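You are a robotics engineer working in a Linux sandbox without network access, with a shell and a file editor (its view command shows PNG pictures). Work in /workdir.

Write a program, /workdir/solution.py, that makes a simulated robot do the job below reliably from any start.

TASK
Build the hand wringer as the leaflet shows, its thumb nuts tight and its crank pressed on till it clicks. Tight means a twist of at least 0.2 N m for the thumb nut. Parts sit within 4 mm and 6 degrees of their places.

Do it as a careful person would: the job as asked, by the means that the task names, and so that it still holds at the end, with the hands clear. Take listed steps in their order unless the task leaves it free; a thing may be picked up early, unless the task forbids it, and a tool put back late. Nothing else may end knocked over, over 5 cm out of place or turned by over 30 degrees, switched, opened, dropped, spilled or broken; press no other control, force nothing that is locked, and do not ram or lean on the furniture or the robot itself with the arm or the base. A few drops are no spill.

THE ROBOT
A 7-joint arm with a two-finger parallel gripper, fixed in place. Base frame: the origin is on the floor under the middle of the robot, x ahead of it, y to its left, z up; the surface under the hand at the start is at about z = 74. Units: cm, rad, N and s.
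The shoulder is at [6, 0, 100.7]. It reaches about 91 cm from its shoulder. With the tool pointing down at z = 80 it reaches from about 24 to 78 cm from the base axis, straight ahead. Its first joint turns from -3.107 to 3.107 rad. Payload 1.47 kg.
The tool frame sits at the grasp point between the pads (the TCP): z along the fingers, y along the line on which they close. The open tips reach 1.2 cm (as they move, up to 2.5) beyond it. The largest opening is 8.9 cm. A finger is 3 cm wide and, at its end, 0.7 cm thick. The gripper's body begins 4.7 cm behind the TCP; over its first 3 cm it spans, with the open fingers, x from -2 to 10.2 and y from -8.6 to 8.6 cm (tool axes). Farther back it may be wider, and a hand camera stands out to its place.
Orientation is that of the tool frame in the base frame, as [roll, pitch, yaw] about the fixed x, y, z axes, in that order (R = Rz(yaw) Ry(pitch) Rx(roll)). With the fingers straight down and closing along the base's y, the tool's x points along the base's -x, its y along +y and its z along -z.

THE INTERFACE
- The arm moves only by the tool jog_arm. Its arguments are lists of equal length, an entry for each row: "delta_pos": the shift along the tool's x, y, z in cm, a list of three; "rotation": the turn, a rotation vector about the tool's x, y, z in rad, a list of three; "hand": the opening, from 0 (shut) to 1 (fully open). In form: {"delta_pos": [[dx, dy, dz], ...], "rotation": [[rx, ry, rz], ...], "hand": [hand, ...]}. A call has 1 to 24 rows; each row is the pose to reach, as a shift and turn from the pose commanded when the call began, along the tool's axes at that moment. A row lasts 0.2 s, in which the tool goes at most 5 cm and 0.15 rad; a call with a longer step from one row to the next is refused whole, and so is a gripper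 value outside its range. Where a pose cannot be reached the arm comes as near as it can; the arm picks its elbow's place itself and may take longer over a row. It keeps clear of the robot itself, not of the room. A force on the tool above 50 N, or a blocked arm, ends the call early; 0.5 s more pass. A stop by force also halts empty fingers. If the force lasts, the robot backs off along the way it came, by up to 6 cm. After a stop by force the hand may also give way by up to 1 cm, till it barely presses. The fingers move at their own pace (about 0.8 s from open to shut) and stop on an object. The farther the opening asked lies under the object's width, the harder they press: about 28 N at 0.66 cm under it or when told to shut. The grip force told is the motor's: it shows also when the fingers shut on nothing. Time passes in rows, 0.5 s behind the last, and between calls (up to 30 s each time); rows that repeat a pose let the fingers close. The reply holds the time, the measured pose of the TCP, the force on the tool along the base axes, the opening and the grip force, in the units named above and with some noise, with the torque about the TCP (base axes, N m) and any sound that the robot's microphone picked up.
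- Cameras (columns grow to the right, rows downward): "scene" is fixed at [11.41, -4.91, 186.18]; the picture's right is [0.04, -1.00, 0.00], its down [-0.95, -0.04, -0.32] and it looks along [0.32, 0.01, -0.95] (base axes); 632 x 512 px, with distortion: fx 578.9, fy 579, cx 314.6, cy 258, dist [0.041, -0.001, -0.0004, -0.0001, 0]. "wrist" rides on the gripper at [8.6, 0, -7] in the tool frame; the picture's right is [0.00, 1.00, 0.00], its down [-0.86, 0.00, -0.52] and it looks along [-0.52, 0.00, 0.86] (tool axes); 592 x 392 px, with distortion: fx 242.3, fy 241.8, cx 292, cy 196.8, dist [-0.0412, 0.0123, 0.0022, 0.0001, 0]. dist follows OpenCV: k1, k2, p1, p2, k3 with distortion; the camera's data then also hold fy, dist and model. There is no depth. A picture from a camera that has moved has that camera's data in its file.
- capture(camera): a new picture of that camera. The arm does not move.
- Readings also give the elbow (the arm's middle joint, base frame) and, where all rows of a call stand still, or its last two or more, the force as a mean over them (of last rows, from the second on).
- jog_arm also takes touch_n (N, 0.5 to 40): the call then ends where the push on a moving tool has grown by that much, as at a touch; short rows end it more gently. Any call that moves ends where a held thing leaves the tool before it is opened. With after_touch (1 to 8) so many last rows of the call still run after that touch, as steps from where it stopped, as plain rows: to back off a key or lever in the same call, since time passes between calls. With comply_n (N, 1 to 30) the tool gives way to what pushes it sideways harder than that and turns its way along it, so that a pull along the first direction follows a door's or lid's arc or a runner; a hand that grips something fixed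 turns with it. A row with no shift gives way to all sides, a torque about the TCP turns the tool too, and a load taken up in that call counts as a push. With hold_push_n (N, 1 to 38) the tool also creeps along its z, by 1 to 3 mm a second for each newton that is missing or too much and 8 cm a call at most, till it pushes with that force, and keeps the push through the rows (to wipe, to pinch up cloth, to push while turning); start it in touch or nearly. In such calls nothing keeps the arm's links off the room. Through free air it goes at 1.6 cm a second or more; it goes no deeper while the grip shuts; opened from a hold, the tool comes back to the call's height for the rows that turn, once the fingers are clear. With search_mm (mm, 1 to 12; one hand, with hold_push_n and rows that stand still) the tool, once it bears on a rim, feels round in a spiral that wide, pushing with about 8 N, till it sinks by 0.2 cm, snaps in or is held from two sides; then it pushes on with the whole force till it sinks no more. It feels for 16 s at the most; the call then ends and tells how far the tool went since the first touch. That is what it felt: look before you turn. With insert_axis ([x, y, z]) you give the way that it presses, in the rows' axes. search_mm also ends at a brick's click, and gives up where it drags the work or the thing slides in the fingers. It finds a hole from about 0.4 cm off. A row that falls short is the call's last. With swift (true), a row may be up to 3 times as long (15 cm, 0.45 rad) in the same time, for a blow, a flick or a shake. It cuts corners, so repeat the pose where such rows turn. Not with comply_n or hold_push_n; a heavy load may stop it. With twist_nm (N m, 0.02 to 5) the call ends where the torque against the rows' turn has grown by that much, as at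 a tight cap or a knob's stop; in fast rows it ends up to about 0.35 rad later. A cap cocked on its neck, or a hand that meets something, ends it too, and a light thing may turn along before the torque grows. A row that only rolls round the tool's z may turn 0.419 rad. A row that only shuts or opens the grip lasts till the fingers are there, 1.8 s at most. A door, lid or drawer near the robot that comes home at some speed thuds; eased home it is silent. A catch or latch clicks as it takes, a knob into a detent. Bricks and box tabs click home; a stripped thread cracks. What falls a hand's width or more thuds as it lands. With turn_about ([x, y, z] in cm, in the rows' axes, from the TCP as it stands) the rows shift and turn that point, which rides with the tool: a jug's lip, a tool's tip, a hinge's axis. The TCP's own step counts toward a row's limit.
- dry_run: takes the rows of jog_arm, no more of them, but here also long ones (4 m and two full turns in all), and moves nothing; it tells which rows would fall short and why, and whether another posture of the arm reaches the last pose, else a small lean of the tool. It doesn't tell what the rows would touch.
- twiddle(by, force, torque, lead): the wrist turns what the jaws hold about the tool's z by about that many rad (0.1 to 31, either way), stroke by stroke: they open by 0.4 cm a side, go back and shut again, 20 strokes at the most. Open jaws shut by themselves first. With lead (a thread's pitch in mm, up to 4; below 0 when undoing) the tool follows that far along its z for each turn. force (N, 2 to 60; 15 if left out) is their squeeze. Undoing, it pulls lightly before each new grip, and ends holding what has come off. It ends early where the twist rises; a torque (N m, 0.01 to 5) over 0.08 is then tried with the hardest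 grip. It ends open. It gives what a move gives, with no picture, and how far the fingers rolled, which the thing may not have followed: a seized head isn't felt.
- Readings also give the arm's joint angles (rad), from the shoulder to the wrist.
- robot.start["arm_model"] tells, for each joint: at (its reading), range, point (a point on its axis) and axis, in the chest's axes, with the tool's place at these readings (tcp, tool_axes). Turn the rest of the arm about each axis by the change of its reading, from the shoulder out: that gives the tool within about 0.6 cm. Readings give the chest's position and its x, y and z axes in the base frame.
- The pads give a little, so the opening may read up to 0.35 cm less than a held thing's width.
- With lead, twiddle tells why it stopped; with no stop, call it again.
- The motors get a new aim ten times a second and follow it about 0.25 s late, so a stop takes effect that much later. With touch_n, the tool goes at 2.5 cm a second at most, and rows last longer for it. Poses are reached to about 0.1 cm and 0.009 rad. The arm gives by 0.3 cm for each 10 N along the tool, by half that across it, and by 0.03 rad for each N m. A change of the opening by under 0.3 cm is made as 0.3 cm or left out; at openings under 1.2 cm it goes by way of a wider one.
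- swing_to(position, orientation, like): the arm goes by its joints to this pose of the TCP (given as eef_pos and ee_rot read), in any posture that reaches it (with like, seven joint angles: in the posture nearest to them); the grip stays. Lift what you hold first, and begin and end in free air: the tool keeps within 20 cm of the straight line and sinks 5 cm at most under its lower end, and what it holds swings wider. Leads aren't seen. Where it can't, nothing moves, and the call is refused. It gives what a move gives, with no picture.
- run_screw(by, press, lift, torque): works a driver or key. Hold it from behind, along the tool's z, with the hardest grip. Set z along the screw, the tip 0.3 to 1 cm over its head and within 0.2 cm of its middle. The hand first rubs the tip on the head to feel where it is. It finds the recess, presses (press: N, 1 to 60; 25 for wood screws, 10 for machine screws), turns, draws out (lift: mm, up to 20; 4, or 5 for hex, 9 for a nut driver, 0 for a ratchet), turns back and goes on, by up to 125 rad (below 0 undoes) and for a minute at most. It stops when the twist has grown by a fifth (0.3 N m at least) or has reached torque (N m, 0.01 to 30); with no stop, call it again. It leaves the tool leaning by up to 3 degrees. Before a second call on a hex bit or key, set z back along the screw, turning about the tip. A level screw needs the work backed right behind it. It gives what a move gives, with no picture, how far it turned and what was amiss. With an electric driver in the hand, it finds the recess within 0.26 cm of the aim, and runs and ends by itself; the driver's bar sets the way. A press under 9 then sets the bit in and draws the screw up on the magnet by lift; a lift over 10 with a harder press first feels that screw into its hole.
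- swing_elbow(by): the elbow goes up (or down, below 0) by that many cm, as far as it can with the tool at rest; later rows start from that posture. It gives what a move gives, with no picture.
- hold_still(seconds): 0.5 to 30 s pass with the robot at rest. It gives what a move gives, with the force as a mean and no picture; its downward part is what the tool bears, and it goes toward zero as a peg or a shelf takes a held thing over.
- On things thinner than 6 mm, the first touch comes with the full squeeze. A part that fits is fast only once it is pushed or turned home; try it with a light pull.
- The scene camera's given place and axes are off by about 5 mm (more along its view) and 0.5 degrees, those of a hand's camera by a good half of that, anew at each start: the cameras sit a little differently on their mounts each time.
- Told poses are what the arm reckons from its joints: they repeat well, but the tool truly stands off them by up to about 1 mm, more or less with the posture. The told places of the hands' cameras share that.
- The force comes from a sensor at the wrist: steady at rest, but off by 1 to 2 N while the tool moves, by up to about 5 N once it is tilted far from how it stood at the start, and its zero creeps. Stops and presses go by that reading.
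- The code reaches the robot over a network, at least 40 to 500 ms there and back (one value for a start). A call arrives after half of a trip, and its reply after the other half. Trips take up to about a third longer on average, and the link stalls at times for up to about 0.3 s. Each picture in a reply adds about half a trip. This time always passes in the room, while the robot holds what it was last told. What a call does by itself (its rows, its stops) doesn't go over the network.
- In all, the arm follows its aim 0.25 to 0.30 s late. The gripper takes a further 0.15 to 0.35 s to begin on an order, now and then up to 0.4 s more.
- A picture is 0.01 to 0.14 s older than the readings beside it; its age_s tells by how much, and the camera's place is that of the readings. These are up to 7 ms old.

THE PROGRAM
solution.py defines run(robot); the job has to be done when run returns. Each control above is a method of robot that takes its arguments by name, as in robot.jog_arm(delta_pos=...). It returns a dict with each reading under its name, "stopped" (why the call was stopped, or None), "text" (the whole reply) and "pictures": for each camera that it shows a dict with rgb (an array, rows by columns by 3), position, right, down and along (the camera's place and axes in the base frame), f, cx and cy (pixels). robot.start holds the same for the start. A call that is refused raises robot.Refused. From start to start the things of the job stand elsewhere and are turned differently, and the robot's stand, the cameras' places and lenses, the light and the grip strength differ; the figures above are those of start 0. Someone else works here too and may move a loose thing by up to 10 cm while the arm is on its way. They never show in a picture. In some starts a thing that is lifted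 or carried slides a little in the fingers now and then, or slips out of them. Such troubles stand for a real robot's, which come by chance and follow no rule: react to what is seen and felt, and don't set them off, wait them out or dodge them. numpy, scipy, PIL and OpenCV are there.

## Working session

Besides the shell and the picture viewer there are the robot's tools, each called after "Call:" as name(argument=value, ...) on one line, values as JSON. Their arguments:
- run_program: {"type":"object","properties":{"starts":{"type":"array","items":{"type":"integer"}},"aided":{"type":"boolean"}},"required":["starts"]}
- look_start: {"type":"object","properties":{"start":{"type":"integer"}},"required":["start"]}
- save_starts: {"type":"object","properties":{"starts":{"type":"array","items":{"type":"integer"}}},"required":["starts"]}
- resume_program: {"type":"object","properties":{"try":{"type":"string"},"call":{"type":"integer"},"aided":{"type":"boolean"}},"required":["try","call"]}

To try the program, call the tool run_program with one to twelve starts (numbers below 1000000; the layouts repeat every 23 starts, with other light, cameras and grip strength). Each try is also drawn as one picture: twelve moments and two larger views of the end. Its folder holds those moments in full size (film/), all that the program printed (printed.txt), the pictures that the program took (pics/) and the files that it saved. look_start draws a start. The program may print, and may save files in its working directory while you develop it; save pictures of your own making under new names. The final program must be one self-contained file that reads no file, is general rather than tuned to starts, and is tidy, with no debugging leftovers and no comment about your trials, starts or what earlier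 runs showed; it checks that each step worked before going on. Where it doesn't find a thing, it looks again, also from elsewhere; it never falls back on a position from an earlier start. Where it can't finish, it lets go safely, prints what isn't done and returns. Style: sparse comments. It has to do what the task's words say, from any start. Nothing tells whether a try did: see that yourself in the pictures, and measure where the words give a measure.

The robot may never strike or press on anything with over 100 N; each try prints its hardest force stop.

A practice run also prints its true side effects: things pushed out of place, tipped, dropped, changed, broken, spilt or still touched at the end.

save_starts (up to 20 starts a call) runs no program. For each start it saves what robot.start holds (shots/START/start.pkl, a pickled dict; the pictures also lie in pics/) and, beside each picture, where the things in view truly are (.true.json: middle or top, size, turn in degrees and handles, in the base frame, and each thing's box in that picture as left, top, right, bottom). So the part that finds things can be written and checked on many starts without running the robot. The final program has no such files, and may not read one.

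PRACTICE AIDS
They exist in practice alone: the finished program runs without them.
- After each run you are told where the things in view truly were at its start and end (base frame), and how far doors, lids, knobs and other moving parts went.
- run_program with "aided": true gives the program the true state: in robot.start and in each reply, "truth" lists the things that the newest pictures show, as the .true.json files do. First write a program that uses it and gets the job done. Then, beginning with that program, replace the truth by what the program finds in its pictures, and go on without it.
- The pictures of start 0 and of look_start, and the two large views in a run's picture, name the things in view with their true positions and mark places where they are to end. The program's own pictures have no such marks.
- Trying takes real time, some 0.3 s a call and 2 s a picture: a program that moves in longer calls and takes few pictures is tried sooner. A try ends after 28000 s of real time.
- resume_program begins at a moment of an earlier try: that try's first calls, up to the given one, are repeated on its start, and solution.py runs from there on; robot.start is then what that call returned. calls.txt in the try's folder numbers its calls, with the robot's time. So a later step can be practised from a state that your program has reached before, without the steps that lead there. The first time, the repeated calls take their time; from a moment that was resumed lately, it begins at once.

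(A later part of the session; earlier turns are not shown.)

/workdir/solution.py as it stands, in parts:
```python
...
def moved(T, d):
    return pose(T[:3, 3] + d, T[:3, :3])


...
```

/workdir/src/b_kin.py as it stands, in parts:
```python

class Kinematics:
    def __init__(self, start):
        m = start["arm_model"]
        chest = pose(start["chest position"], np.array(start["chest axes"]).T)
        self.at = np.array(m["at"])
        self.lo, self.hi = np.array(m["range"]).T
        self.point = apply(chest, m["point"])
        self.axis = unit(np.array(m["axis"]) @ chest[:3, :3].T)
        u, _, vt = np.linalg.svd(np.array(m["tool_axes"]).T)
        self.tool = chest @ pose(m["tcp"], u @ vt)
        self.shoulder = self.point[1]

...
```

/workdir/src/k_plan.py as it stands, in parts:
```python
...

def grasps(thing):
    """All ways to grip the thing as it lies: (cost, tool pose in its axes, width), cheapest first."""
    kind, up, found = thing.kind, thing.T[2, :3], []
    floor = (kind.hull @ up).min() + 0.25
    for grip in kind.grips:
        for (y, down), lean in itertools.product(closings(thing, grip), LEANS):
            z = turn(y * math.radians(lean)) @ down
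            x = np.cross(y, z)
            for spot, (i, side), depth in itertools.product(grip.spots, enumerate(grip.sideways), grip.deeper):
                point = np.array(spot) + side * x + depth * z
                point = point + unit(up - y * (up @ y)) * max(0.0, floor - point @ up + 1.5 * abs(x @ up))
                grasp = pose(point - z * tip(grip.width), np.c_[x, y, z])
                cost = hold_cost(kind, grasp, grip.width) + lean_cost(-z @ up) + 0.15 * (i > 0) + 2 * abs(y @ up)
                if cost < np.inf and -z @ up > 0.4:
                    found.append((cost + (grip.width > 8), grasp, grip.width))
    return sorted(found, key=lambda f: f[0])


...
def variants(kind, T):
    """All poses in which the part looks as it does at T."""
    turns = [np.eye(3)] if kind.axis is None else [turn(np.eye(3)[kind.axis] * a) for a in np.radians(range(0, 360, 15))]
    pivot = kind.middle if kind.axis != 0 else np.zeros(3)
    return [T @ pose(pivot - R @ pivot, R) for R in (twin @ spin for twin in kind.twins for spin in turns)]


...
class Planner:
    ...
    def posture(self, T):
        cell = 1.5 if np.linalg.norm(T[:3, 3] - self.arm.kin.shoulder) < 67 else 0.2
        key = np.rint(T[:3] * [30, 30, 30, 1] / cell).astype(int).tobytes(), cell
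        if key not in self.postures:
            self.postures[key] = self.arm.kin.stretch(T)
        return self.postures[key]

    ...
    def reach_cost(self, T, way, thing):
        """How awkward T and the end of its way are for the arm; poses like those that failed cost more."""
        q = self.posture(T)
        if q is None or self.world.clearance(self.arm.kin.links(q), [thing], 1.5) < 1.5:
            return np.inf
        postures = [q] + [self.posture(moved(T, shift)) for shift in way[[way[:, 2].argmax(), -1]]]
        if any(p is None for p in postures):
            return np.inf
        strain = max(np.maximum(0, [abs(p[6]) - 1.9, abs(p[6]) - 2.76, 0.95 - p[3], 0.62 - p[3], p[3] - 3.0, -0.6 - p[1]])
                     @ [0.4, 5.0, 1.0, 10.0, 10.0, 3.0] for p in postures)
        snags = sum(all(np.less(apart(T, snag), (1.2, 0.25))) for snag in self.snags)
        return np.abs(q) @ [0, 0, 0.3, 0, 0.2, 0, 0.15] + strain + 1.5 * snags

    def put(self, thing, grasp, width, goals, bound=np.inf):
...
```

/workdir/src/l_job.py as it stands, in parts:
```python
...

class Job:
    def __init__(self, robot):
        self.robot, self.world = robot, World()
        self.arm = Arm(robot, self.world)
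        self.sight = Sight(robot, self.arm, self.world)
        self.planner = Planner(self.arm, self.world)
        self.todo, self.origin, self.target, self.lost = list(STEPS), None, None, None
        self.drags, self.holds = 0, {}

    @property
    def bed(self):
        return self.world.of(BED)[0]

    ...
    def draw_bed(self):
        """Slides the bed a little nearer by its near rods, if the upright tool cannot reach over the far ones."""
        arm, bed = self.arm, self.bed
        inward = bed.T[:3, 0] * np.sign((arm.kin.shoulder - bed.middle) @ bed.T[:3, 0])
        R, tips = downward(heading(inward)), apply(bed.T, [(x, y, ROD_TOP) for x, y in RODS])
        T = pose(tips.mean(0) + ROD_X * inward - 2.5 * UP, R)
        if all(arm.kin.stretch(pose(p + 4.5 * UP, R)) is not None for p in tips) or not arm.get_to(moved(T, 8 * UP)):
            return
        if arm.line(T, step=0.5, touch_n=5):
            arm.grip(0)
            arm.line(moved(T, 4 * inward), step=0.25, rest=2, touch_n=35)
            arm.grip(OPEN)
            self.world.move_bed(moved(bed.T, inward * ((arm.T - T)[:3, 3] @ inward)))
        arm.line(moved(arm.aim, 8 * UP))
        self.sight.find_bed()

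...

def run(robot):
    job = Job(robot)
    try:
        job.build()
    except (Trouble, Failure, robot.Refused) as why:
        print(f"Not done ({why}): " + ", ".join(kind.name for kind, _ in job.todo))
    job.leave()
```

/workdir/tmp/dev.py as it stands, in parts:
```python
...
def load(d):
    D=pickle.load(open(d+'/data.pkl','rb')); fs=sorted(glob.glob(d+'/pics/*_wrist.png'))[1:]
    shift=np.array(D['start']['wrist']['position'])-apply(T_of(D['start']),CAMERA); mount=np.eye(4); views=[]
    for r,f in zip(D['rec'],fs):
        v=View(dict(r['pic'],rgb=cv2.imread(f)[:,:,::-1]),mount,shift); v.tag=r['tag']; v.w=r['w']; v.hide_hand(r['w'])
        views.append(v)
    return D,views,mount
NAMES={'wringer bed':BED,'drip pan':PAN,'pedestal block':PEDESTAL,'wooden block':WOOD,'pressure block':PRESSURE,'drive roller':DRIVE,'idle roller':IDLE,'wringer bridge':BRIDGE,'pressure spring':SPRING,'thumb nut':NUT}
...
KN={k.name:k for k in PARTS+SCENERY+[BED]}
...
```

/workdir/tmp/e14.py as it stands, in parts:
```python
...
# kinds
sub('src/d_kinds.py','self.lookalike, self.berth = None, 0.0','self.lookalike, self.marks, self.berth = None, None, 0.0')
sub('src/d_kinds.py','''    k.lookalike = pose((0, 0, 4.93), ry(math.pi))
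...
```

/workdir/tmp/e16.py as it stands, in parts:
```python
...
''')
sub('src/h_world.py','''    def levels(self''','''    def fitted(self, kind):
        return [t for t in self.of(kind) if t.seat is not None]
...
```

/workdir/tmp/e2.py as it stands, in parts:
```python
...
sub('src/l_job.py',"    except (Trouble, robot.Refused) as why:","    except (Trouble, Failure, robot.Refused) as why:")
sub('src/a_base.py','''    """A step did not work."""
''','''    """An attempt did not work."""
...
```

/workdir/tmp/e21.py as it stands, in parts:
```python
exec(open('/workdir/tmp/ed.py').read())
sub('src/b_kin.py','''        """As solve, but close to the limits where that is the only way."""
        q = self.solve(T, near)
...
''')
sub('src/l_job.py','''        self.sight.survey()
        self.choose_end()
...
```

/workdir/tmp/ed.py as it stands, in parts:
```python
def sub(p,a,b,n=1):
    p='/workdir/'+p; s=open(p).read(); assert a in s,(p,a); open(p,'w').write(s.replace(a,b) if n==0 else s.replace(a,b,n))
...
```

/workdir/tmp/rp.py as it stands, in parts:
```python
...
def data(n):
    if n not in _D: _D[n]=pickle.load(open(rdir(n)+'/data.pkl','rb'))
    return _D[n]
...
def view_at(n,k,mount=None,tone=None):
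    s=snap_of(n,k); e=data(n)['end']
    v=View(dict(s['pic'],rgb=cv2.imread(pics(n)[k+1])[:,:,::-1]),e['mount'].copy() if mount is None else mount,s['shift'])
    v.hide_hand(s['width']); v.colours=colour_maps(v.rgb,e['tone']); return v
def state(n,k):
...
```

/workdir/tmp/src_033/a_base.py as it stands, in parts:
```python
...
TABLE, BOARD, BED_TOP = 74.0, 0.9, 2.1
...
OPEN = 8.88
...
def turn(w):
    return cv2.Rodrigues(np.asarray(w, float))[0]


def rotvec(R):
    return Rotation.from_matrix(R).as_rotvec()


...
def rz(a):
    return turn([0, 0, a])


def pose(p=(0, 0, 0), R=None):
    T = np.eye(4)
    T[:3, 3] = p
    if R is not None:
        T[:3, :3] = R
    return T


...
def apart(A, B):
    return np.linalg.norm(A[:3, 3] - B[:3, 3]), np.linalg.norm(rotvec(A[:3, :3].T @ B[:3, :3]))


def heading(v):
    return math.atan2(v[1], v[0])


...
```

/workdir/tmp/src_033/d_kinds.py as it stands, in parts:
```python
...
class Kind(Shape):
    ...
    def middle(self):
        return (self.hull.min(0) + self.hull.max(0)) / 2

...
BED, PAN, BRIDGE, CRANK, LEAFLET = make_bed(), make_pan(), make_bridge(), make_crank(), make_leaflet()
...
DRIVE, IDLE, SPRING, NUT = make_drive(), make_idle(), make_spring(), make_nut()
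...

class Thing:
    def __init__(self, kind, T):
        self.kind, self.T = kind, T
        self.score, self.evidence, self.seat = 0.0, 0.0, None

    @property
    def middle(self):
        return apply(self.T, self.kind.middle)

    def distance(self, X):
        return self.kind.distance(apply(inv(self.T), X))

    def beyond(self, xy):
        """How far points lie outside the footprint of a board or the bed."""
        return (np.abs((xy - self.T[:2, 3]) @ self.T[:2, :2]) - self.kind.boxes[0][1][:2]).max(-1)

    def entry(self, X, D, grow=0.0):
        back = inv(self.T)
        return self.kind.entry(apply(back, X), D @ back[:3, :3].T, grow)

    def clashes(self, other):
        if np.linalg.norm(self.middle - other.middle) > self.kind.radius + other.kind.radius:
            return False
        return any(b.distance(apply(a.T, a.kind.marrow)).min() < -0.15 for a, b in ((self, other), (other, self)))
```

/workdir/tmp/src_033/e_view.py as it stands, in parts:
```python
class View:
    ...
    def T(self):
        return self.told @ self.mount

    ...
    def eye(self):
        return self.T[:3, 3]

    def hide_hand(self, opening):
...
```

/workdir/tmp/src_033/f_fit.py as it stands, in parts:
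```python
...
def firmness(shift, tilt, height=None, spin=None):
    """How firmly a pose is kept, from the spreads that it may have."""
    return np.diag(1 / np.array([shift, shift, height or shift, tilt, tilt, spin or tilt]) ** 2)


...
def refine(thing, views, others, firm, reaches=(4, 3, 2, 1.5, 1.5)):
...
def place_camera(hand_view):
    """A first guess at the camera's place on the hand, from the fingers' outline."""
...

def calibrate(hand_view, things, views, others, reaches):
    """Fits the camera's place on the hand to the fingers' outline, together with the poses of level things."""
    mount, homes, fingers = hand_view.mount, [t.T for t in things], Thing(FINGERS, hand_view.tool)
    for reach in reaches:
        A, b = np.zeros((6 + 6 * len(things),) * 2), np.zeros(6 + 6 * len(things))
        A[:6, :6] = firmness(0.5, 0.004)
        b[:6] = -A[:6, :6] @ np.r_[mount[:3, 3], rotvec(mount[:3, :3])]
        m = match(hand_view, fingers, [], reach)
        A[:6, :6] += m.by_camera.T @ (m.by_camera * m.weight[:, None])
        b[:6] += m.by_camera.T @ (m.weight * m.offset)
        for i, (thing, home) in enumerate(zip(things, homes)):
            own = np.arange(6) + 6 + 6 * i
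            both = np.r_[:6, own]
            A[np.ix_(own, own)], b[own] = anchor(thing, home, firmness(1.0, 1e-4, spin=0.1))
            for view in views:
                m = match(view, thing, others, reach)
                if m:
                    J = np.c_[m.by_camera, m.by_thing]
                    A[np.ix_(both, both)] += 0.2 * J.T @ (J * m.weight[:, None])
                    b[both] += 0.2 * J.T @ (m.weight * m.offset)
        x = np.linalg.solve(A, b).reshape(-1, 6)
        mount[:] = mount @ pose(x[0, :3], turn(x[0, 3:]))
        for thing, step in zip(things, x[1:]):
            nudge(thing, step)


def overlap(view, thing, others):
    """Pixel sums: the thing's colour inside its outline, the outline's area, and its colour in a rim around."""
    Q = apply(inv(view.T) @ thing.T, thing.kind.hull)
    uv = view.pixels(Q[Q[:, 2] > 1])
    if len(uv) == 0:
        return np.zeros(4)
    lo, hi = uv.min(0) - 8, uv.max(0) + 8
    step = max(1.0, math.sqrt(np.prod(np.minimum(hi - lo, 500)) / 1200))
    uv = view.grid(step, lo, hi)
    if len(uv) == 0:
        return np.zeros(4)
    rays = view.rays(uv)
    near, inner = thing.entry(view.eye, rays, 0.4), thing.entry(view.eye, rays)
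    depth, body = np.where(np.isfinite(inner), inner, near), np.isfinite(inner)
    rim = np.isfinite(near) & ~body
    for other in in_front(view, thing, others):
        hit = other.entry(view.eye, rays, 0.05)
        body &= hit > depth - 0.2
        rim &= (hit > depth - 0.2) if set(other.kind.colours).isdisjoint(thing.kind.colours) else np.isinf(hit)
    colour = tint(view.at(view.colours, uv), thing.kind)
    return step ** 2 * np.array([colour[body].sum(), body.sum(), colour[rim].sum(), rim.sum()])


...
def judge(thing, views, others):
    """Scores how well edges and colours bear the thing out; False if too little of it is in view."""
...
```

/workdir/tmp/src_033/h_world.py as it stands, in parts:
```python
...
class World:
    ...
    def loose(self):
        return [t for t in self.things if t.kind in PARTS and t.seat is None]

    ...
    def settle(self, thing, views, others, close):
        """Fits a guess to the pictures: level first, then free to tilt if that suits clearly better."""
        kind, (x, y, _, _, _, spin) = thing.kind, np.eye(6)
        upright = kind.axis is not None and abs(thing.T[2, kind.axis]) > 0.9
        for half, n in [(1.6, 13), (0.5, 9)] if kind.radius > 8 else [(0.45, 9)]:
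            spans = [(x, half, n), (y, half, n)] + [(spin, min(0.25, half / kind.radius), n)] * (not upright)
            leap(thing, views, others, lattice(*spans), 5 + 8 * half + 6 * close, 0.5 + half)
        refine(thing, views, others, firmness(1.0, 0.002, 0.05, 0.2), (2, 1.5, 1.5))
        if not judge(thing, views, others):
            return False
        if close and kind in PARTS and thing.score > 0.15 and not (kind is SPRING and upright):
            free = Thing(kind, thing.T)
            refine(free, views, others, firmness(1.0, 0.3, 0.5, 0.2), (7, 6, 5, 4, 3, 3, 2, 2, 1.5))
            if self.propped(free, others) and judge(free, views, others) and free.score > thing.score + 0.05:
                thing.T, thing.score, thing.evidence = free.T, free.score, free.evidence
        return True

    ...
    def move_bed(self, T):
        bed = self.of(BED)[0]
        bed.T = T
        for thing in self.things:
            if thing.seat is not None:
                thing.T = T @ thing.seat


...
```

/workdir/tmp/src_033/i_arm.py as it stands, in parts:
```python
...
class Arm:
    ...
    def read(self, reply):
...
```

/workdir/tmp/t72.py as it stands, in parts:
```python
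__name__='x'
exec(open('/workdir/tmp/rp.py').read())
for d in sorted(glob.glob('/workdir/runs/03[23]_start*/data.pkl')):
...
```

```bash
cd /workdir && export OMP_NUM_THREADS=1 OPENBLAS_NUM_THREADS=1; cat > tmp/t73.py <<'EOF'
__name__='x'
exec(open('/workdir/tmp/rp.py').read())
import inspect
src=open('/workdir/src/f_fit.py').read()
i=src.index('def calibrate'); j=src.index('def overlap')
def variant(h):
    g=dict(globals()); exec(src[i:j].replace('firmness(1.0, 1e-4, spin=0.1)','firmness(1.0, 1e-4, %s, 0.1)'%h),g); return g['calibrate']
def errs(n,mount):
    E=[]
    for s in data(n)['snaps']:
        if s['by'] not in ('confirm','line_up') or not s['truth']: continue
        j=state(n,s['n']); v=view_at(n,s['n'],mount)
        if s['by']=='line_up': t=j.bed
        else: t=min(j.world.loose(),key=lambda t:np.linalg.norm(t.middle-v.tool[:3,3]))
        c=[np.array(x['centre']) for x in s['truth'] if NAMES.get(x['name']) is t.kind and np.linalg.norm(np.array(x['centre'])-t.middle)<1]
        if not c or t.kind in (SPRING,): continue
        g=Thing(t.kind,t.T); others=[o for o in j.world.things if o is not t]
        if t.kind is BED: g.T=pose(g.T[:3,3],rz(heading(g.T[:3,0])))
        for _ in range(2): refine(g,[v],others,firmness(.1,1e-3,spin=.03))
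        if judge(g,[v],others) and g.score>.4: E.append((t.kind is BED,*(v.tool[:3,:3].T@(g.middle-c[0])),g.score))
    E=np.array(E); return ' '.join('%s %s±%s'%(k,np.median(E[E[:,0]==b,1:4],0),E[E[:,0]==b,1:4].std(0).mean().round(2)) for k,b in (('parts',0),('bed',1)))
for n in map(int,sys.argv[1:]):
    D=data(n); sv=[s for s in D['snaps'] if s['by']=='visit' and len(s['things'])<6]
    print(n,len(sv),'as run',D['end']['mount'][:3,3],errs(n,D['end']['mount'].copy()))
    for h in (1.0,0.003):
        mount=np.eye(4); views=[view_at(n,s['n'],mount) for s in sv]; far=[v for v,s in zip(views,sv) if not s['things']]
        hv=copy.copy(far[0]); hv.rgb=np.sort([v.rgb for v in far],axis=0)[-2]; hv.free=np.ones_like(hv.free)
        place_camera(hv); m0=mount[:3,3].copy(); calibrate(hv,[],[],[],(3,2,1.5)); m1=mount[:3,3].copy()
        for v in views: v.hide_hand(OPEN)
        j=state(n,sv[-1]['n']); bed=j.bed; bed.T=pose([*bed.T[:2,3],TABLE],rz(heading(bed.T[:3,0])))
        variant(h)(hv,[bed],views,j.world.things,(4,3,2,2,1.5,1.5))
        print('   ',h,m0,m1,mount[:3,3],np.degrees(rotvec(mount[:3,:3])),'z %.2f'%bed.T[2,3],errs(n,mount))
EOF
python3 tmp/t73.py 313 304 307 309 305 300 2>&1 | cut -c1-220
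```

```text
313 8 as run [-0.04 -0.23 -0.75] parts [-0.12  0.03  0.22]±0.08 bed [ 0.06 -0.14  0.17]±0.11
Traceback (most recent call last):
  File "/workdir/tmp/t73.py", line 31, in <module>
    variant(h)(hv,[bed],views,j.world.things,(4,3,2,2,1.5,1.5))
    ~~~~~~~^^^
  File "/workdir/tmp/t73.py", line 7, in variant
    g=dict(globals()); exec(src[i:j].replace('firmness(1.0, 1e-4, spin=0.1)','firmness(1.0, 1e-4, %s, 0.1)'%h),g); return g['calibrate']
                            ~~~^^^^^
TypeError: slice indices must be integers or None or have an __index__ method
```

```bash
cd /workdir && export OMP_NUM_THREADS=1 OPENBLAS_NUM_THREADS=1; sed -i 's/^i=src.index(.def calibrate.); j=src.index(.def overlap.)/I0=src.index("def calibrate"); J0=src.index("def overlap")/; s/src\[i:j\]/src[I0:J0]/' tmp/t73.py; python3 tmp/t73.py 313 304 307 309 305 300 2>&1 | cut -c1-220
```

```text
313 8 as run [-0.04 -0.23 -0.75] parts [-0.12  0.03  0.22]±0.08 bed [ 0.06 -0.14  0.17]±0.11
    1.0 [-0.02 -0.22 -0.78] [-0.02 -0.21 -0.77] [-0.04 -0.23 -0.75] [-0.08  0.06 -0.08] z 73.83 parts [-0.12  0.03  0.22]±0.08 bed [ 0.05 -0.14  0.17]±0.11
    0.003 [-0.02 -0.22 -0.78] [-0.02 -0.21 -0.77] [-0.04 -0.25 -0.77] [-0.21  0.05 -0.09] z 74.00 parts [-0.12  0.03  0.2 ]±0.08 bed [ 0.03 -0.13  0.14]±0.12
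304 8 as run [ 0.23  0.14 -0.69] parts [ 0.07 -0.02 -0.09]±0.06 bed [ 0.09  0.03 -0.02]±0.07
    1.0 [ 0.31  0.11 -0.67] [ 0.3   0.1  -0.67] [ 0.22  0.15 -0.69] [0.22 0.36 0.07] z 73.98 parts [ 0.07 -0.02 -0.09]±0.06 bed [ 0.09  0.03 -0.01]±0.07
    0.003 [ 0.31  0.11 -0.67] [ 0.3   0.1  -0.67] [ 0.22  0.15 -0.69] [0.22 0.36 0.07] z 74.00 parts [ 0.07 -0.02 -0.09]±0.06 bed [ 0.09  0.03 -0.01]±0.07
307 8 as run [-0.19  0.3  -0.53] parts [ 0.02  0.   -0.03]±0.06 bed [ 0.03  0.01 -0.05]±0.06
    1.0 [-0.2   0.31 -0.55] [-0.19  0.29 -0.53] [-0.18  0.3  -0.53] [-0.05 -0.04  0.14] z 74.01 parts [ 0.02  0.   -0.03]±0.06 bed [ 0.03  0.   -0.05]±0.06
    0.003 [-0.2   0.31 -0.55] [-0.19  0.29 -0.53] [-0.18  0.3  -0.53] [-0.04 -0.04  0.14] z 74.00 parts [ 0.02  0.   -0.03]±0.06 bed [ 0.03  0.01 -0.05]±0.06
309 8 as run [-0.01  0.13 -0.49] parts [-0.09  0.   -0.07]±0.07 bed [-0.01 -0.08 -0.01]±0.06
    1.0 [-0.07  0.11 -0.47] [-0.05  0.09 -0.47] [-0.01  0.13 -0.49] [ 0.17 -0.11  0.42] z 74.05 parts [-0.09  0.   -0.07]±0.07 bed [-0.01 -0.08 -0.01]±0.06
    0.003 [-0.07  0.11 -0.47] [-0.05  0.09 -0.47] [-0.01  0.13 -0.49] [ 0.18 -0.1   0.41] z 74.00 parts [-0.1   0.   -0.06]±0.07 bed [-0.01 -0.08 -0.01]±0.06
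305 8 as run [-0.02  0.18  0.24] parts [ 0.09  0.04 -0.07]±0.08 bed [ 0.02  0.02 -0.04]±0.06
    1.0 [0.02 0.14 0.25] [0.02 0.16 0.25] [-0.03  0.18  0.24] [ 0.17  0.17 -0.38] z 73.94 parts [ 0.09  0.04 -0.07]±0.08 bed [ 0.01  0.02 -0.04]±0.06
    0.003 [0.02 0.14 0.25] [0.02 0.16 0.25] [-0.03  0.17  0.23] [ 0.15  0.17 -0.36] z 74.00 parts [ 0.09  0.04 -0.07]±0.08 bed [ 0.01  0.02 -0.05]±0.06
300 8 as run [-0.09 -0.17 -0.12] parts [-0.01  0.03 -0.09]±0.05 bed [ 0.    0.02 -0.06]±0.06
    1.0 [-0.11 -0.22 -0.11] [-0.1  -0.22 -0.11] [-0.1  -0.17 -0.13] [ 0.32 -0.01  0.1 ] z 73.97 parts [-0.01  0.04 -0.09]±0.05 bed [ 0.    0.02 -0.06]±0.07
    0.003 [-0.11 -0.22 -0.11] [-0.1  -0.22 -0.11] [-0.1  -0.17 -0.13] [0.31 0.   0.09] z 74.00 parts [-0.01  0.04 -0.09]±0.05 bed [ 0.    0.02 -0.06]±0.06
```

```bash
cd /workdir && export OMP_NUM_THREADS=1 OPENBLAS_NUM_THREADS=1; cat > tmp/e22.py <<'EOF'
exec(open('/workdir/tmp/ed.py').read())
sub('src/h_world.py','''        refine(thing, views, others, firmness(1.0, 0.002, 0.05, 0.2), (2, 1.5, 1.5))
''','''        refine(thing, views, others, firmness(1.0, 1e-4 if kind is BED else 0.002, 0.05, 0.2), (2, 1.5, 1.5))
''')
sub('src/l_job.py','''            self.world.move_bed(moved(bed.T, inward * ((arm.T - T)[:3, 3] @ inward)))
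''','''            self.world.move_bed(moved(bed.T, inward * max(0.0, (arm.T - T)[:3, 3] @ inward - 0.3)))
''')
EOF
python3 tmp/e22.py; bash tmp/mk.sh final; cat src/e2_colour.py src/g_find.py; awk 'length>120{print FILENAME": "FNR": "length}' src/*.py; grep -n "#" solution.py; head -20 solution.py
```

```text
ok


COLOURS = ("green", "red", "brown", "brass", "tan", "wood", "black", "pale")


def table_tone(views):
    """The logarithm of the grey table's colour, against which all colours are judged."""
    samples = []
    for view in views:
        uv = view.grid(5)
        out = np.linalg.norm(view.on_level(uv, TABLE)[:, :2], axis=1)
        samples.append(view.at(view.rgb, uv[(out > 38) & (out < 65)]))
    light = np.log(np.vstack(samples) + 4)
    light = light[light[:, 1] > np.percentile(light[:, 1], 60) - 0.6]
    hue, mode = -np.diff(light, axis=1), np.array([-0.03, 0.0])
    for spread in (0.15, 0.1, 0.05, 0.03, 0.03):
        weight = np.exp(-((hue - mode) ** 2).sum(1) / (2 * spread ** 2))
        mode = weight @ hue / weight.sum()
    return np.median(light[weight > 0.5], axis=0)


def colour_maps(rgb, tone):
    """How well each pixel suits each of COLOURS, from 0 to 1."""
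    def ramp(x, lo, hi):
        return np.clip((x - lo) / (hi - lo), 0, 1)

    light = np.log(cv2.GaussianBlur(rgb, (0, 0), 0.6) + 4) - tone.astype(np.float32)
    a, b, v = light[..., 0] - light[..., 1], light[..., 1] - light[..., 2], light.mean(2)
    glare = ramp(v, 0.25, 0.4) * ramp(a, 0.12, 0.06)
    brass = ramp(b - a, 0.27, 0.4) * ramp(a, 0.0, 0.12)
    green = ramp(0.5 * b - a, 0.02, 0.1) * ramp(b, 0.0, 0.05) * (1 - brass) * (1 - glare)
    red = np.maximum(ramp(a - 2 * b, 0.05, 0.2), ramp(a, 0.55, 0.7)) * ramp(a, 0.12, 0.25)
    brown = ramp(a - 0.6 * b, 0.09, 0.15) * (1 - 0.8 * red) * ramp(v, -0.1, -0.3) * ramp(a, 0.15, 0.25)
    tan = ramp(b - a, 0.1, 0.15) * ramp(b - a, 0.38, 0.28) * ramp(a, 0.04, 0.1)
    wood = ramp(a + b, 0.2, 0.3) * ramp(np.abs(b - a - 0.05), 0.16, 0.1) * ramp(v, -1.4, -0.9)
    black = ramp(v, -0.55, -1.0) * ramp(np.abs(a) + np.abs(b), 0.6, 0.4) * (1 - 0.7 * green) * (1 - brown)
    pale = ramp(np.abs(a) + np.abs(b), 0.32, 0.22) * ramp(v, -1.1, -0.7) * (1 - green)
    return np.dstack([green, red, brown, np.maximum(brass, 0.7 * glare), tan, wood, black, pale])


def tint(maps, kind):
    return np.minimum(sum(maps[..., COLOURS.index(c)].astype(np.float32) for c in kind.colours), 1)


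@functools.lru_cache(maxsize=None)
def postures(kind):
    """Each way of lying, with the span of yaws to try and its edges and face as seen from above."""
    found = []
    for rest in kind.rests + [ry(0.47)] * (kind is NUT):
        upright = kind.axis is not None and abs(rest[2, kind.axis]) > 0.9
        alike = upright or any(np.allclose(rest @ twin, rz(math.pi) @ rest) for twin in kind.twins)
        for R in [rest] if alike else [rest, rz(math.pi) @ rest]:
            model = Thing(kind, kind.resting(R, (0, 0), 0))
            points, tangents = kind.edges(apply(inv(model.T), 1000 * UP))
            X, tangents = apply(model.T, points), tangents @ R.T
            top = np.isinf(model.entry(X + 0.5 * UP, np.tile(UP, (len(X), 1)), 0.03)) | (kind is LEAFLET)
            top = np.flatnonzero(top & (np.abs(tangents[:, 2]) < 0.9))
            top = top[np.linspace(0, len(top) - 1, min(len(top), 48)).astype(int)]
            lo, hi = X[top].min(0), X[top].max(0)
            face = lo + (hi - lo) * np.random.default_rng(0).random((200, 3))
            face[:, 2] = 50
            face[:, 2] -= model.entry(face, np.tile(-UP, (200, 1)), -0.1)
            found.append((R, 0.0 if upright else math.pi, X[top], np.arctan2(tangents[top, 1], tangents[top, 0]),
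                          face[np.isfinite(face[:, 2])][:20]))
    return found


class Scan:
    """Pictures laid onto level planes over a patch of the table, to search by edges and colour."""

    def __init__(self, views, lo, hi, cell):
        self.views, self.lo, self.cell, self.layers = views, np.asarray(lo, float), cell, {}
        self.xy = np.dstack(np.meshgrid(np.arange(lo[0], hi[0], cell), np.arange(lo[1], hi[1], cell)))
        self.soft = [cv2.GaussianBlur(np.sqrt(v.rgb), (0, 0), 0.45 * cell * v.K[0, 0] / (v.eye[2] - TABLE))
                     for v in views]

    def layer(self, index):
        """Edge directions (as doubled angles) and colours at one height."""
        if index not in self.layers:
            X = np.dstack([self.xy, np.full(self.xy.shape[:2], TABLE + index * 0.3)])
            edges, colours, total = 0, 0, 1e-6
            for view, soft in zip(self.views, self.soft):
                Q = apply(inv(view.T), X).astype(np.float32)
                uv = view.pixels(Q).astype(np.float32)
                weight = view.inside(uv) * (np.maximum(Q[..., 2], 0) / (Q * Q).sum(2) * 20) ** 2
                image = cv2.remap(soft, uv, None, cv2.INTER_LINEAR)
                gx, gy = (cv2.Scharr(image, cv2.CV_32F, *d, scale=1 / 16) for d in ((1, 0), (0, 1)))
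                doubled = (gx * gx - gy * gy).sum(2) + 2j * (gx * gy).sum(2)
                edges = edges + weight * doubled / (np.abs(doubled) + 2.0)
                colours = colours + weight[..., None] * view.at(view.colours, uv)
                total = total + weight
            self.layers[index] = (ndimage.gaussian_filter((edges / total).astype(np.complex64), 0.7).ravel(),
                                  (colours / total[..., None]).astype(np.float16).reshape(-1, len(COLOURS)))
        return self.layers[index]

    def gather(self, cells, X, yaw, value):
        shifts = np.rint(X @ rz(yaw).T[:, :2] / self.cell).astype(int) @ [1, self.xy.shape[1]]
        heights = np.rint((X[:, 2] - TABLE) / 0.3).astype(int)
        return sum(value(h, heights == h, cells[:, None] + shifts[heights == h]) for h in np.unique(heights)) / len(X)

    def guesses(self, kind, level, allowed, most):
        """The likeliest poses of a kind lying at `level` in the allowed cells, with their merits."""
        found = []
        if kind is SPRING:
            dark = (tint(self.layer(0)[1], kind) > 0.4) | ~self.layer(0)[1].any(1)
            allowed = allowed & ~ndimage.grey_opening(dark.reshape(allowed.shape), int(3.5 / self.cell))
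        paint = functools.lru_cache(maxsize=None)(lambda h: tint(self.layer(h)[1], kind))
        for R, span, X, angles, face in postures(kind):
            X, face = X + level * UP, face + level * UP
            broad = ndimage.uniform_filter(paint(round((np.median(face[:, 2]) - TABLE) / 0.3)).reshape(allowed.shape),
                                           max(3, int(0.5 * kind.radius / self.cell)))
            cells = np.flatnonzero(allowed & (broad > 0.2))
            best, best_yaw = np.zeros(len(cells)), np.zeros(len(cells))
            for yaw in np.arange(0, span + 1e-6, min(0.2, 2 * self.cell / np.linalg.norm(X[:, :2], axis=1).max())):
                colour = self.gather(cells, face, yaw, lambda h, _, at: paint(h).take(at, mode="clip").sum(1))
                some = np.flatnonzero(colour > 0.3)
                spin = -np.exp(-2j * (angles + yaw)).astype(np.complex64)
                edge = self.gather(cells[some], X, yaw,
                                   lambda h, i, at: (self.layer(h)[0].take(at, mode="clip") @ spin[i]).real)
                merit = edge * np.sqrt(colour[some])
                better = merit > best[some]
                best[some[better]], best_yaw[some[better]] = merit[better], yaw
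            spots = self.xy.reshape(-1, 2)[cells]
            for _ in range(most):
                if len(cells) and best.max() > 0.06:
                    i = best.argmax()
                    found.append((best[i], kind.resting(rz(best_yaw[i]) @ R, spots[i], level)))
                    best[np.linalg.norm(spots - spots[i], axis=1) < 0.5 * kind.radius] = 0
        return found
src/k_plan.py: 73: 121
src/k_plan.py: 136: 122
277:# The closing direction (None: any across the part's axis), the width, and where the fingertips may go:
278:# spots on the part, with shifts across the fingers and along them.
1577:        # These far views are less exact than the close ones before, and count only if the bed has clearly moved.
1584:# A pose for a part, the heights from which it may be let go, and the hand's way in and out as shifts from there.
1758:                # The longer the search goes on, the more another plan has to gain.
1853:# The nuts' pitch in mm, their twist in N m, and the angle from a rod's tip down to the bridge.
1856:# The leaflet's steps: each part with its seat in the bed's axes.
2130:        # Blocks that come down on a roller's shaft keep outward, off its shoulder.
2147:        # A part that is well onto its rods may be left to fall the last bit.
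import collections
import contextlib
import copy
import functools
import itertools
import math

import cv2
import numpy as np
from scipy import ndimage
from scipy.spatial.transform import Rotation

UP = np.array([0.0, 0.0, 1.0])
TABLE, BOARD, BED_TOP = 74.0, 0.9, 2.1
ROD_X, ROD_Y, ROD_TOP, COLLAR = 11.5, 3.0, 17.05, 15.1
OPEN = 8.88
CAMERA = np.array([8.625, 0.0, -7.0])
CAMERA_TILT = 0.5434
```

```bash
cd /workdir && export OMP_NUM_THREADS=1 OPENBLAS_NUM_THREADS=1; cat > tmp/e23.py <<'EOF'
exec(open('/workdir/tmp/ed.py').read())
sub('src/a_base.py','''import collections
''','''"""Builds the hand wringer as its leaflet shows.

The parts are found by fitting models of their edges to the hand camera's pictures. Each is gripped (and set down
and gripped anew if it lies badly), measured in the fingers, fitted by feel and checked before the next is fetched.
Lengths are in cm, and poses are 4 x 4 matrices in the base frame unless said otherwise.
"""
import collections
''')
sub('src/k_plan.py','''    turns = [np.eye(3)] if kind.axis is None else [turn(np.eye(3)[kind.axis] * a) for a in np.radians(range(0, 360, 15))]
''','''    angles = np.radians(range(0, 360, 15))
    turns = [np.eye(3)] if kind.axis is None else [turn(np.eye(3)[kind.axis] * a) for a in angles]
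''')
sub('src/k_plan.py','''        postures = [q] + [self.posture(moved(T, shift)) for shift in way[[way[:, 2].argmax(), -1]]]
        if any(p is None for p in postures):
            return np.inf
        strain = max(np.maximum(0, [abs(p[6]) - 1.9, abs(p[6]) - 2.76, 0.95 - p[3], 0.62 - p[3], p[3] - 3.0, -0.6 - p[1]])
                     @ [0.4, 5.0, 1.0, 10.0, 10.0, 3.0] for p in postures)
        snags = sum(all(np.less(apart(T, snag), (1.2, 0.25))) for snag in self.snags)
        return np.abs(q) @ [0, 0, 0.3, 0, 0.2, 0, 0.15] + strain + 1.5 * snags
''','''        joints = [q] + [self.posture(moved(T, shift)) for shift in way[[way[:, 2].argmax(), -1]]]
        if any(p is None for p in joints):
            return np.inf
        snags = sum(all(np.less(apart(T, snag), (1.2, 0.25))) for snag in self.snags)
        return np.abs(q) @ [0, 0, 0.3, 0, 0.2, 0, 0.15] + max(map(strain, joints)) + 1.5 * snags
''')
sub('src/k_plan.py','''def grasps(thing):
''','''def strain(q):
    """The cost of a far-rolled wrist, a stretched or folded elbow and a shoulder that leans back."""
    excess = [abs(q[6]) - 1.9, abs(q[6]) - 2.76, 0.95 - q[3], 0.62 - q[3], q[3] - 3.0, -0.6 - q[1]]
    return np.maximum(0, excess) @ [0.4, 5.0, 1.0, 10.0, 10.0, 3.0]


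def grasps(thing):
''')
sub('src/b_kin.py','''class Kinematics:
''','''class Kinematics:
    """The arm's geometry, from its model in robot.start."""

''')
sub('src/d_kinds.py','''class Thing:
''','''class Thing:
    """Something of a kind at pose T; a fitted part also has its seat in the bed's axes."""

''')
sub('src/l_job.py','''class Job:
''','''class Job:
    """The leaflet's steps, with their checks and the ways out of mishaps."""

''')
sub('src/l_job.py','''def run(robot):
''','''def run(robot):
''')
EOF
python3 tmp/e23.py; awk 'length>120{print FILENAME": "FNR": "length}' src/*.py; bash tmp/mk.sh; (timeout 560 python3 tmp/sim.py 0 334 313 322 > tmp/s1.txt 2>&1 &  timeout 560 python3 tmp/sim.py 1 311 341 333 > tmp/s2.txt 2>&1; wait); cat tmp/s1.txt tmp/s2.txt | grep -v "plan \|set down" | cut -c1-150
```

```text
ok
== 334 layout 12 seed 0 ok missing 0 calls 401 t1815 cpu97
== 313 layout 14 seed 0 ok missing 0 calls 422 t1845 cpu106
    SHORT line finish [ 0.91  1.   -0.    0.42  0.    1.71 -1.53] 
    SHORT line let_be [ 0.95  1.01 -0.    0.42  0.    1.71  0.08] 
== 322 layout 0 seed 0 ok missing 0 calls 375 t1744 cpu53
== 311 layout 12 seed 1 ok missing 0 calls 433 t1865 cpu123
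    SHORT line let_be [ 0.98  1.03 -0.    0.42  0.    1.68 -0.13] 
    SHORT line let_be [ 0.89  1.01 -0.    0.42  0.    1.7   0.04] 
    SHORT line let_be [ 0.98  1.04 -0.    0.42  0.    1.67 -0.13] 
    SHORT line let_be [ 0.89  1.02 -0.    0.42  0.    1.7   0.04] 
== 341 layout 19 seed 1 FAIL the bridge cannot be gripped bridge missing 0 calls 261 t474 cpu52
    JUMP line [ 0.45 -0.15  0.87  3.1   0.19 -0.77 -3.03] [-0.49 -0.65  1.65  3.06 -0.36 -0.98 -2.35] 
    !! the bridge cannot be gripped ['fetch', 'step', 'step'] x10
== 333 layout 11 seed 1 FAIL the bridge cannot be gripped bridge missing 0 calls 253 t437 cpu56
    !! the bridge cannot be gripped ['fetch', 'step', 'step'] x10
```

```bash
cd /workdir && export OMP_NUM_THREADS=1 OPENBLAS_NUM_THREADS=1; cat tmp/why.py | head -30; cat > tmp/t74.py <<'EOF'
__name__='x'
exec(open('/workdir/tmp/rp.py').read())
for n in (341,333):
    _,th=pickle.load(open('/workdir/tmp/fail_%d_1.pkl'%n,'rb'))
    for name,T,seat in th:
        if seat is None and name in('bridge','leaflet','roller board','bed'): print(n,name,Thing(KN[name],T).middle,'yaw %.0f'%math.degrees(heading(T[:3,0])),'r %.1f'%np.linalg.norm(Thing(KN[name],T).middle[:2]-[6,0]))
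EOF
python3 tmp/t74.py; grep -h "has been moved" -B3 -A14 runs/0[23]*/log.txt | grep "look at\|^ *look \|moved" | grep -i "bridge\|roller\|pan" | cut -c1-120 | head -30
```

```text
import sys; a=sys.argv[1:]; sys.argv=['x','-']
exec(open('/workdir/tmp/sim.py').read())
def failed(n,seed):
    n,th=pickle.load(open('/workdir/tmp/fail_%s_%s.pkl'%(n,seed),'rb')); st,_=world_of(n); r=Sim(st); job=Job(r); r.job=job
    for name,T,seat in th: t=Thing(KN[name],T); t.seat=seat; job.world.things.append(t)
    return job
def blocker(w,balls,skip=()):
    c=[(round(float((t.distance(balls[:,:3])-balls[:,3]).min()-t.kind.berth),2),t.kind.name[:8]) for t in w.things if t not in skip]+[(round(float((balls[:,2]-balls[:,3]).min()-TABLE),2),'table')]
    return min(c)
def why(job,t,most=14):
    P=job.planner; print(t.kind.name,t.middle,'tilt %.0f'%tilt(t),'r%.0f'%np.linalg.norm((t.middle-job.arm.kin.shoulder)[:2]),[(o.kind.name[:6],round(float(o.distance(apply(t.T,t.kind.skin)).min()),1)) for o in job.world.things if o is not t and o.distance(apply(t.T,t.kind.skin)).min()<4])
    rows=[]
    for cost,g,wd in grasps(t):
        T=t.T@g; way=upward(clear_of(t,T,wd)); balls=np.vstack([placed(moved(T,s),hand_balls(round(min(OPEN,wd+.7),1))) for s in way])
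        b=min(blocker(job.world,balls),blocker(job.world,placed(T,hand_balls(round(wd,1))),[t])); rc=P.reach_cost(T,way,t)
        rows.append((rc==np.inf,-b[0],'%.1f w%.1f lean %.0f %s'%(cost,wd,math.degrees(math.acos(-T[2,2])),apply(g,(0,0,tip(wd))).round(1)),b,'reach %.1f'%rc))
    print(len(rows),'grasps',sum(not r[0] for r in rows),'reachable')
    for r in sorted(rows)[:most]: print('   ',*r[2:])
if a and a[0]!='-':
    job=failed(a[0],a[1])
    for t in job.world.loose():
        if t.kind.name.startswith(a[2]): why(job,t,int(a[3]) if len(a)>3 else 6)
341 leaflet [50.68 71.15 87.01] yaw 44 r 84.0
341 bed [27.33 46.79 82.47] yaw -119 r 51.4
341 roller board [10.25 72.24 74.44] yaw 45 r 72.4
341 bridge [ 4.25 83.18 76.25] yaw 38 r 83.2
333 leaflet [74.54 17.89 87.04] yaw 1 r 70.8
333 bed [41.65  7.15 82.5 ] yaw 0 r 36.4
333 roller board [47.82 50.05 74.49] yaw 1 r 65.2
333 bridge [48.31 62.66 76.21] yaw -33 r 75.6
```

```bash
cd /workdir && export OMP_NUM_THREADS=1 OPENBLAS_NUM_THREADS=1; python3 tmp/why.py 333 1 bridge 12; python3 tmp/why.py 341 1 bridge 6; grep -h "has been moved\|look None" runs/0[23]*/log.txt | sed 's/cpu.*//' | sort | uniq -c; grep -h -B12 "look None" runs/0[23]*/log.txt | grep "look at" | awk '{print $3,$4}' | sed 's/\[.*//' | sort | uniq -c
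```

```text
bridge [48.31 62.66 76.21] tilt 0 r76 [('roller', -0.0)]
80 grasps 0 reachable
    0.2 w1.4 lean 0 [0.  0.  1.5] (0.35, 'bridge') reach inf
    0.2 w1.4 lean 0 [0.  0.  1.5] (0.35, 'bridge') reach inf
    0.2 w1.4 lean 12 [0.  0.  1.5] (0.35, 'bridge') reach inf
    0.2 w1.4 lean 12 [0.  0.  1.5] (0.35, 'bridge') reach inf
    0.2 w1.4 lean 12 [0.  0.  1.5] (0.35, 'bridge') reach inf
    0.2 w1.4 lean 12 [0.  0.  1.5] (0.35, 'bridge') reach inf
    0.3 w1.4 lean 0 [0.  0.  1.9] (0.35, 'bridge') reach inf
    0.3 w1.4 lean 0 [0.  0.  1.9] (0.35, 'bridge') reach inf
    0.3 w1.4 lean 12 [0.  0.  1.9] (0.35, 'bridge') reach inf
    0.3 w1.4 lean 12 [0.  0.  1.9] (0.35, 'bridge') reach inf
    0.3 w1.4 lean 12 [0.  0.  1.9] (0.35, 'bridge') reach inf
    0.3 w1.4 lean 12 [0.  0.  1.9] (0.35, 'bridge') reach inf
bridge [ 4.25 83.18 76.25] tilt 0 r83 [('roller', 0.0)]
80 grasps 0 reachable
    0.2 w1.4 lean 0 [0.  0.  1.5] (0.35, 'bridge') reach inf
    0.2 w1.4 lean 0 [0.  0.  1.5] (0.35, 'bridge') reach inf
    0.2 w1.4 lean 12 [0.  0.  1.5] (0.35, 'bridge') reach inf
    0.2 w1.4 lean 12 [0.  0.  1.5] (0.35, 'bridge') reach inf
    0.2 w1.4 lean 12 [0.  0.  1.5] (0.35, 'bridge') reach inf
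    0.2 w1.4 lean 12 [0.  0.  1.5] (0.35, 'bridge') reach inf
      1  !! pick Trouble the crank has been moved
      3  !! pick Trouble the pressure block has been moved
      4  !! pick Trouble the spring has been moved
      2  !! pick Trouble the thumb nut has been moved
      3  !! pick Trouble the wooden block has been moved
     20  look None 
      4 crank 
      1 drip pan
      6 pressure block
      3 spring 
      2 thumb nut
      4 wooden block
```

```bash
cd /workdir && ls && wc -l src/*.py && cat tmp/mk.sh && grep -n "def make_bridge" -A32 src/d_kinds.py
```

```text
exp
pics
runs
shots
solution.py
src
start0
tmp
   105 src/a_base.py
    76 src/b_kin.py
   101 src/c_shape.py
   256 src/d_kinds.py
    42 src/e2_colour.py
    88 src/e_view.py
   216 src/f_fit.py
    87 src/g_find.py
   182 src/h_world.py
   194 src/i_arm.py
   242 src/j_sight.py
   275 src/k_plan.py
   444 src/l_job.py
  2308 total
cd /workdir; if [ "$1" = final ]; then cat src/*.py > solution.py; else cat src/*.py tmp/wrap.py > solution.py; fi; python3 -c "import runpy; runpy.run_path('solution.py')" && echo ok; rm -f log.txt; python3 -m pyflakes solution.py 2>/dev/null | head
131:def make_bridge():
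132-    k = Kind("bridge", 1, "red", 0.4)
133-    half = [(10.4, -1.5), (10.4, -4.18), (12.6, -4.18), (12.6, 4.18), (10.4, 4.18), (10.4, 1.5)]
134-    k.prism(half + [(-x, -y) for x, y in half], 0.08, 0.76)
135-    k.prism(rectangle(7.42, 0.65), 0.76, 2.52)
136-    k.box((-12.6, -1.5, 0), (12.6, 1.5, 0.8))
137-    k.box((10.4, -4.2, 0), (12.6, 4.2, 0.8))
138-    k.box((-12.6, -4.2, 0), (-10.4, 4.2, 0.8))
139-    k.box((-7.5, -0.7, 0), (7.5, 0.7, 2.6))
140-    for x, y in rectangle(ROD_X, ROD_Y):
141-        k.ring((x, y, 0.76), 2, 0.45, n=12)
142-    k.grips = [Grip(1, 1.4, [(0, 0, z) for z in (1.1, 1.5, 1.9, 2.2)])]
143-    return k
144-
145-
146-def make_spring():
147-    k = Kind("spring", 4, "black", 0.2, axis=2)
148-    k.rod((0, 0, 0), 2, 0, 2.25, 0.72)
149-    k.rests.append(ry(math.pi / 2))
150-    k.twins = [np.eye(3), rx(math.pi)]
151-    k.grips = [Grip(across, width, [(0, 0, 1.15)], (0.0, -0.5, 0.5, -1.0, 1.0), (0.0, 0.45))
152-               for across, width in ((None, 1.5), (2, 2.3))]
153-    return k
154-
155-
156-def make_nut():
157-    k = Kind("thumb nut", 4, "brass", 0.2, axis=2)
158-    k.rod((0, 0, 0), 2, 0.43, 1.54, 1.28)
159-    k.rod((0, 0, 0), 2, 0, 0.43, 0.84, rings=(0,))
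160-    for z in (0, 1.54):
161-        k.ring((0, 0, z), 2, 0.38, n=12)
162-    k.rests += [ry(math.pi / 2), ry(math.pi)]
163-    k.grips = [Grip(None, 2.6, [(0, 0, 1.0)], (0.0, -0.5, 0.5, -1.0, 1.0), (0.0, 0.45))]
```

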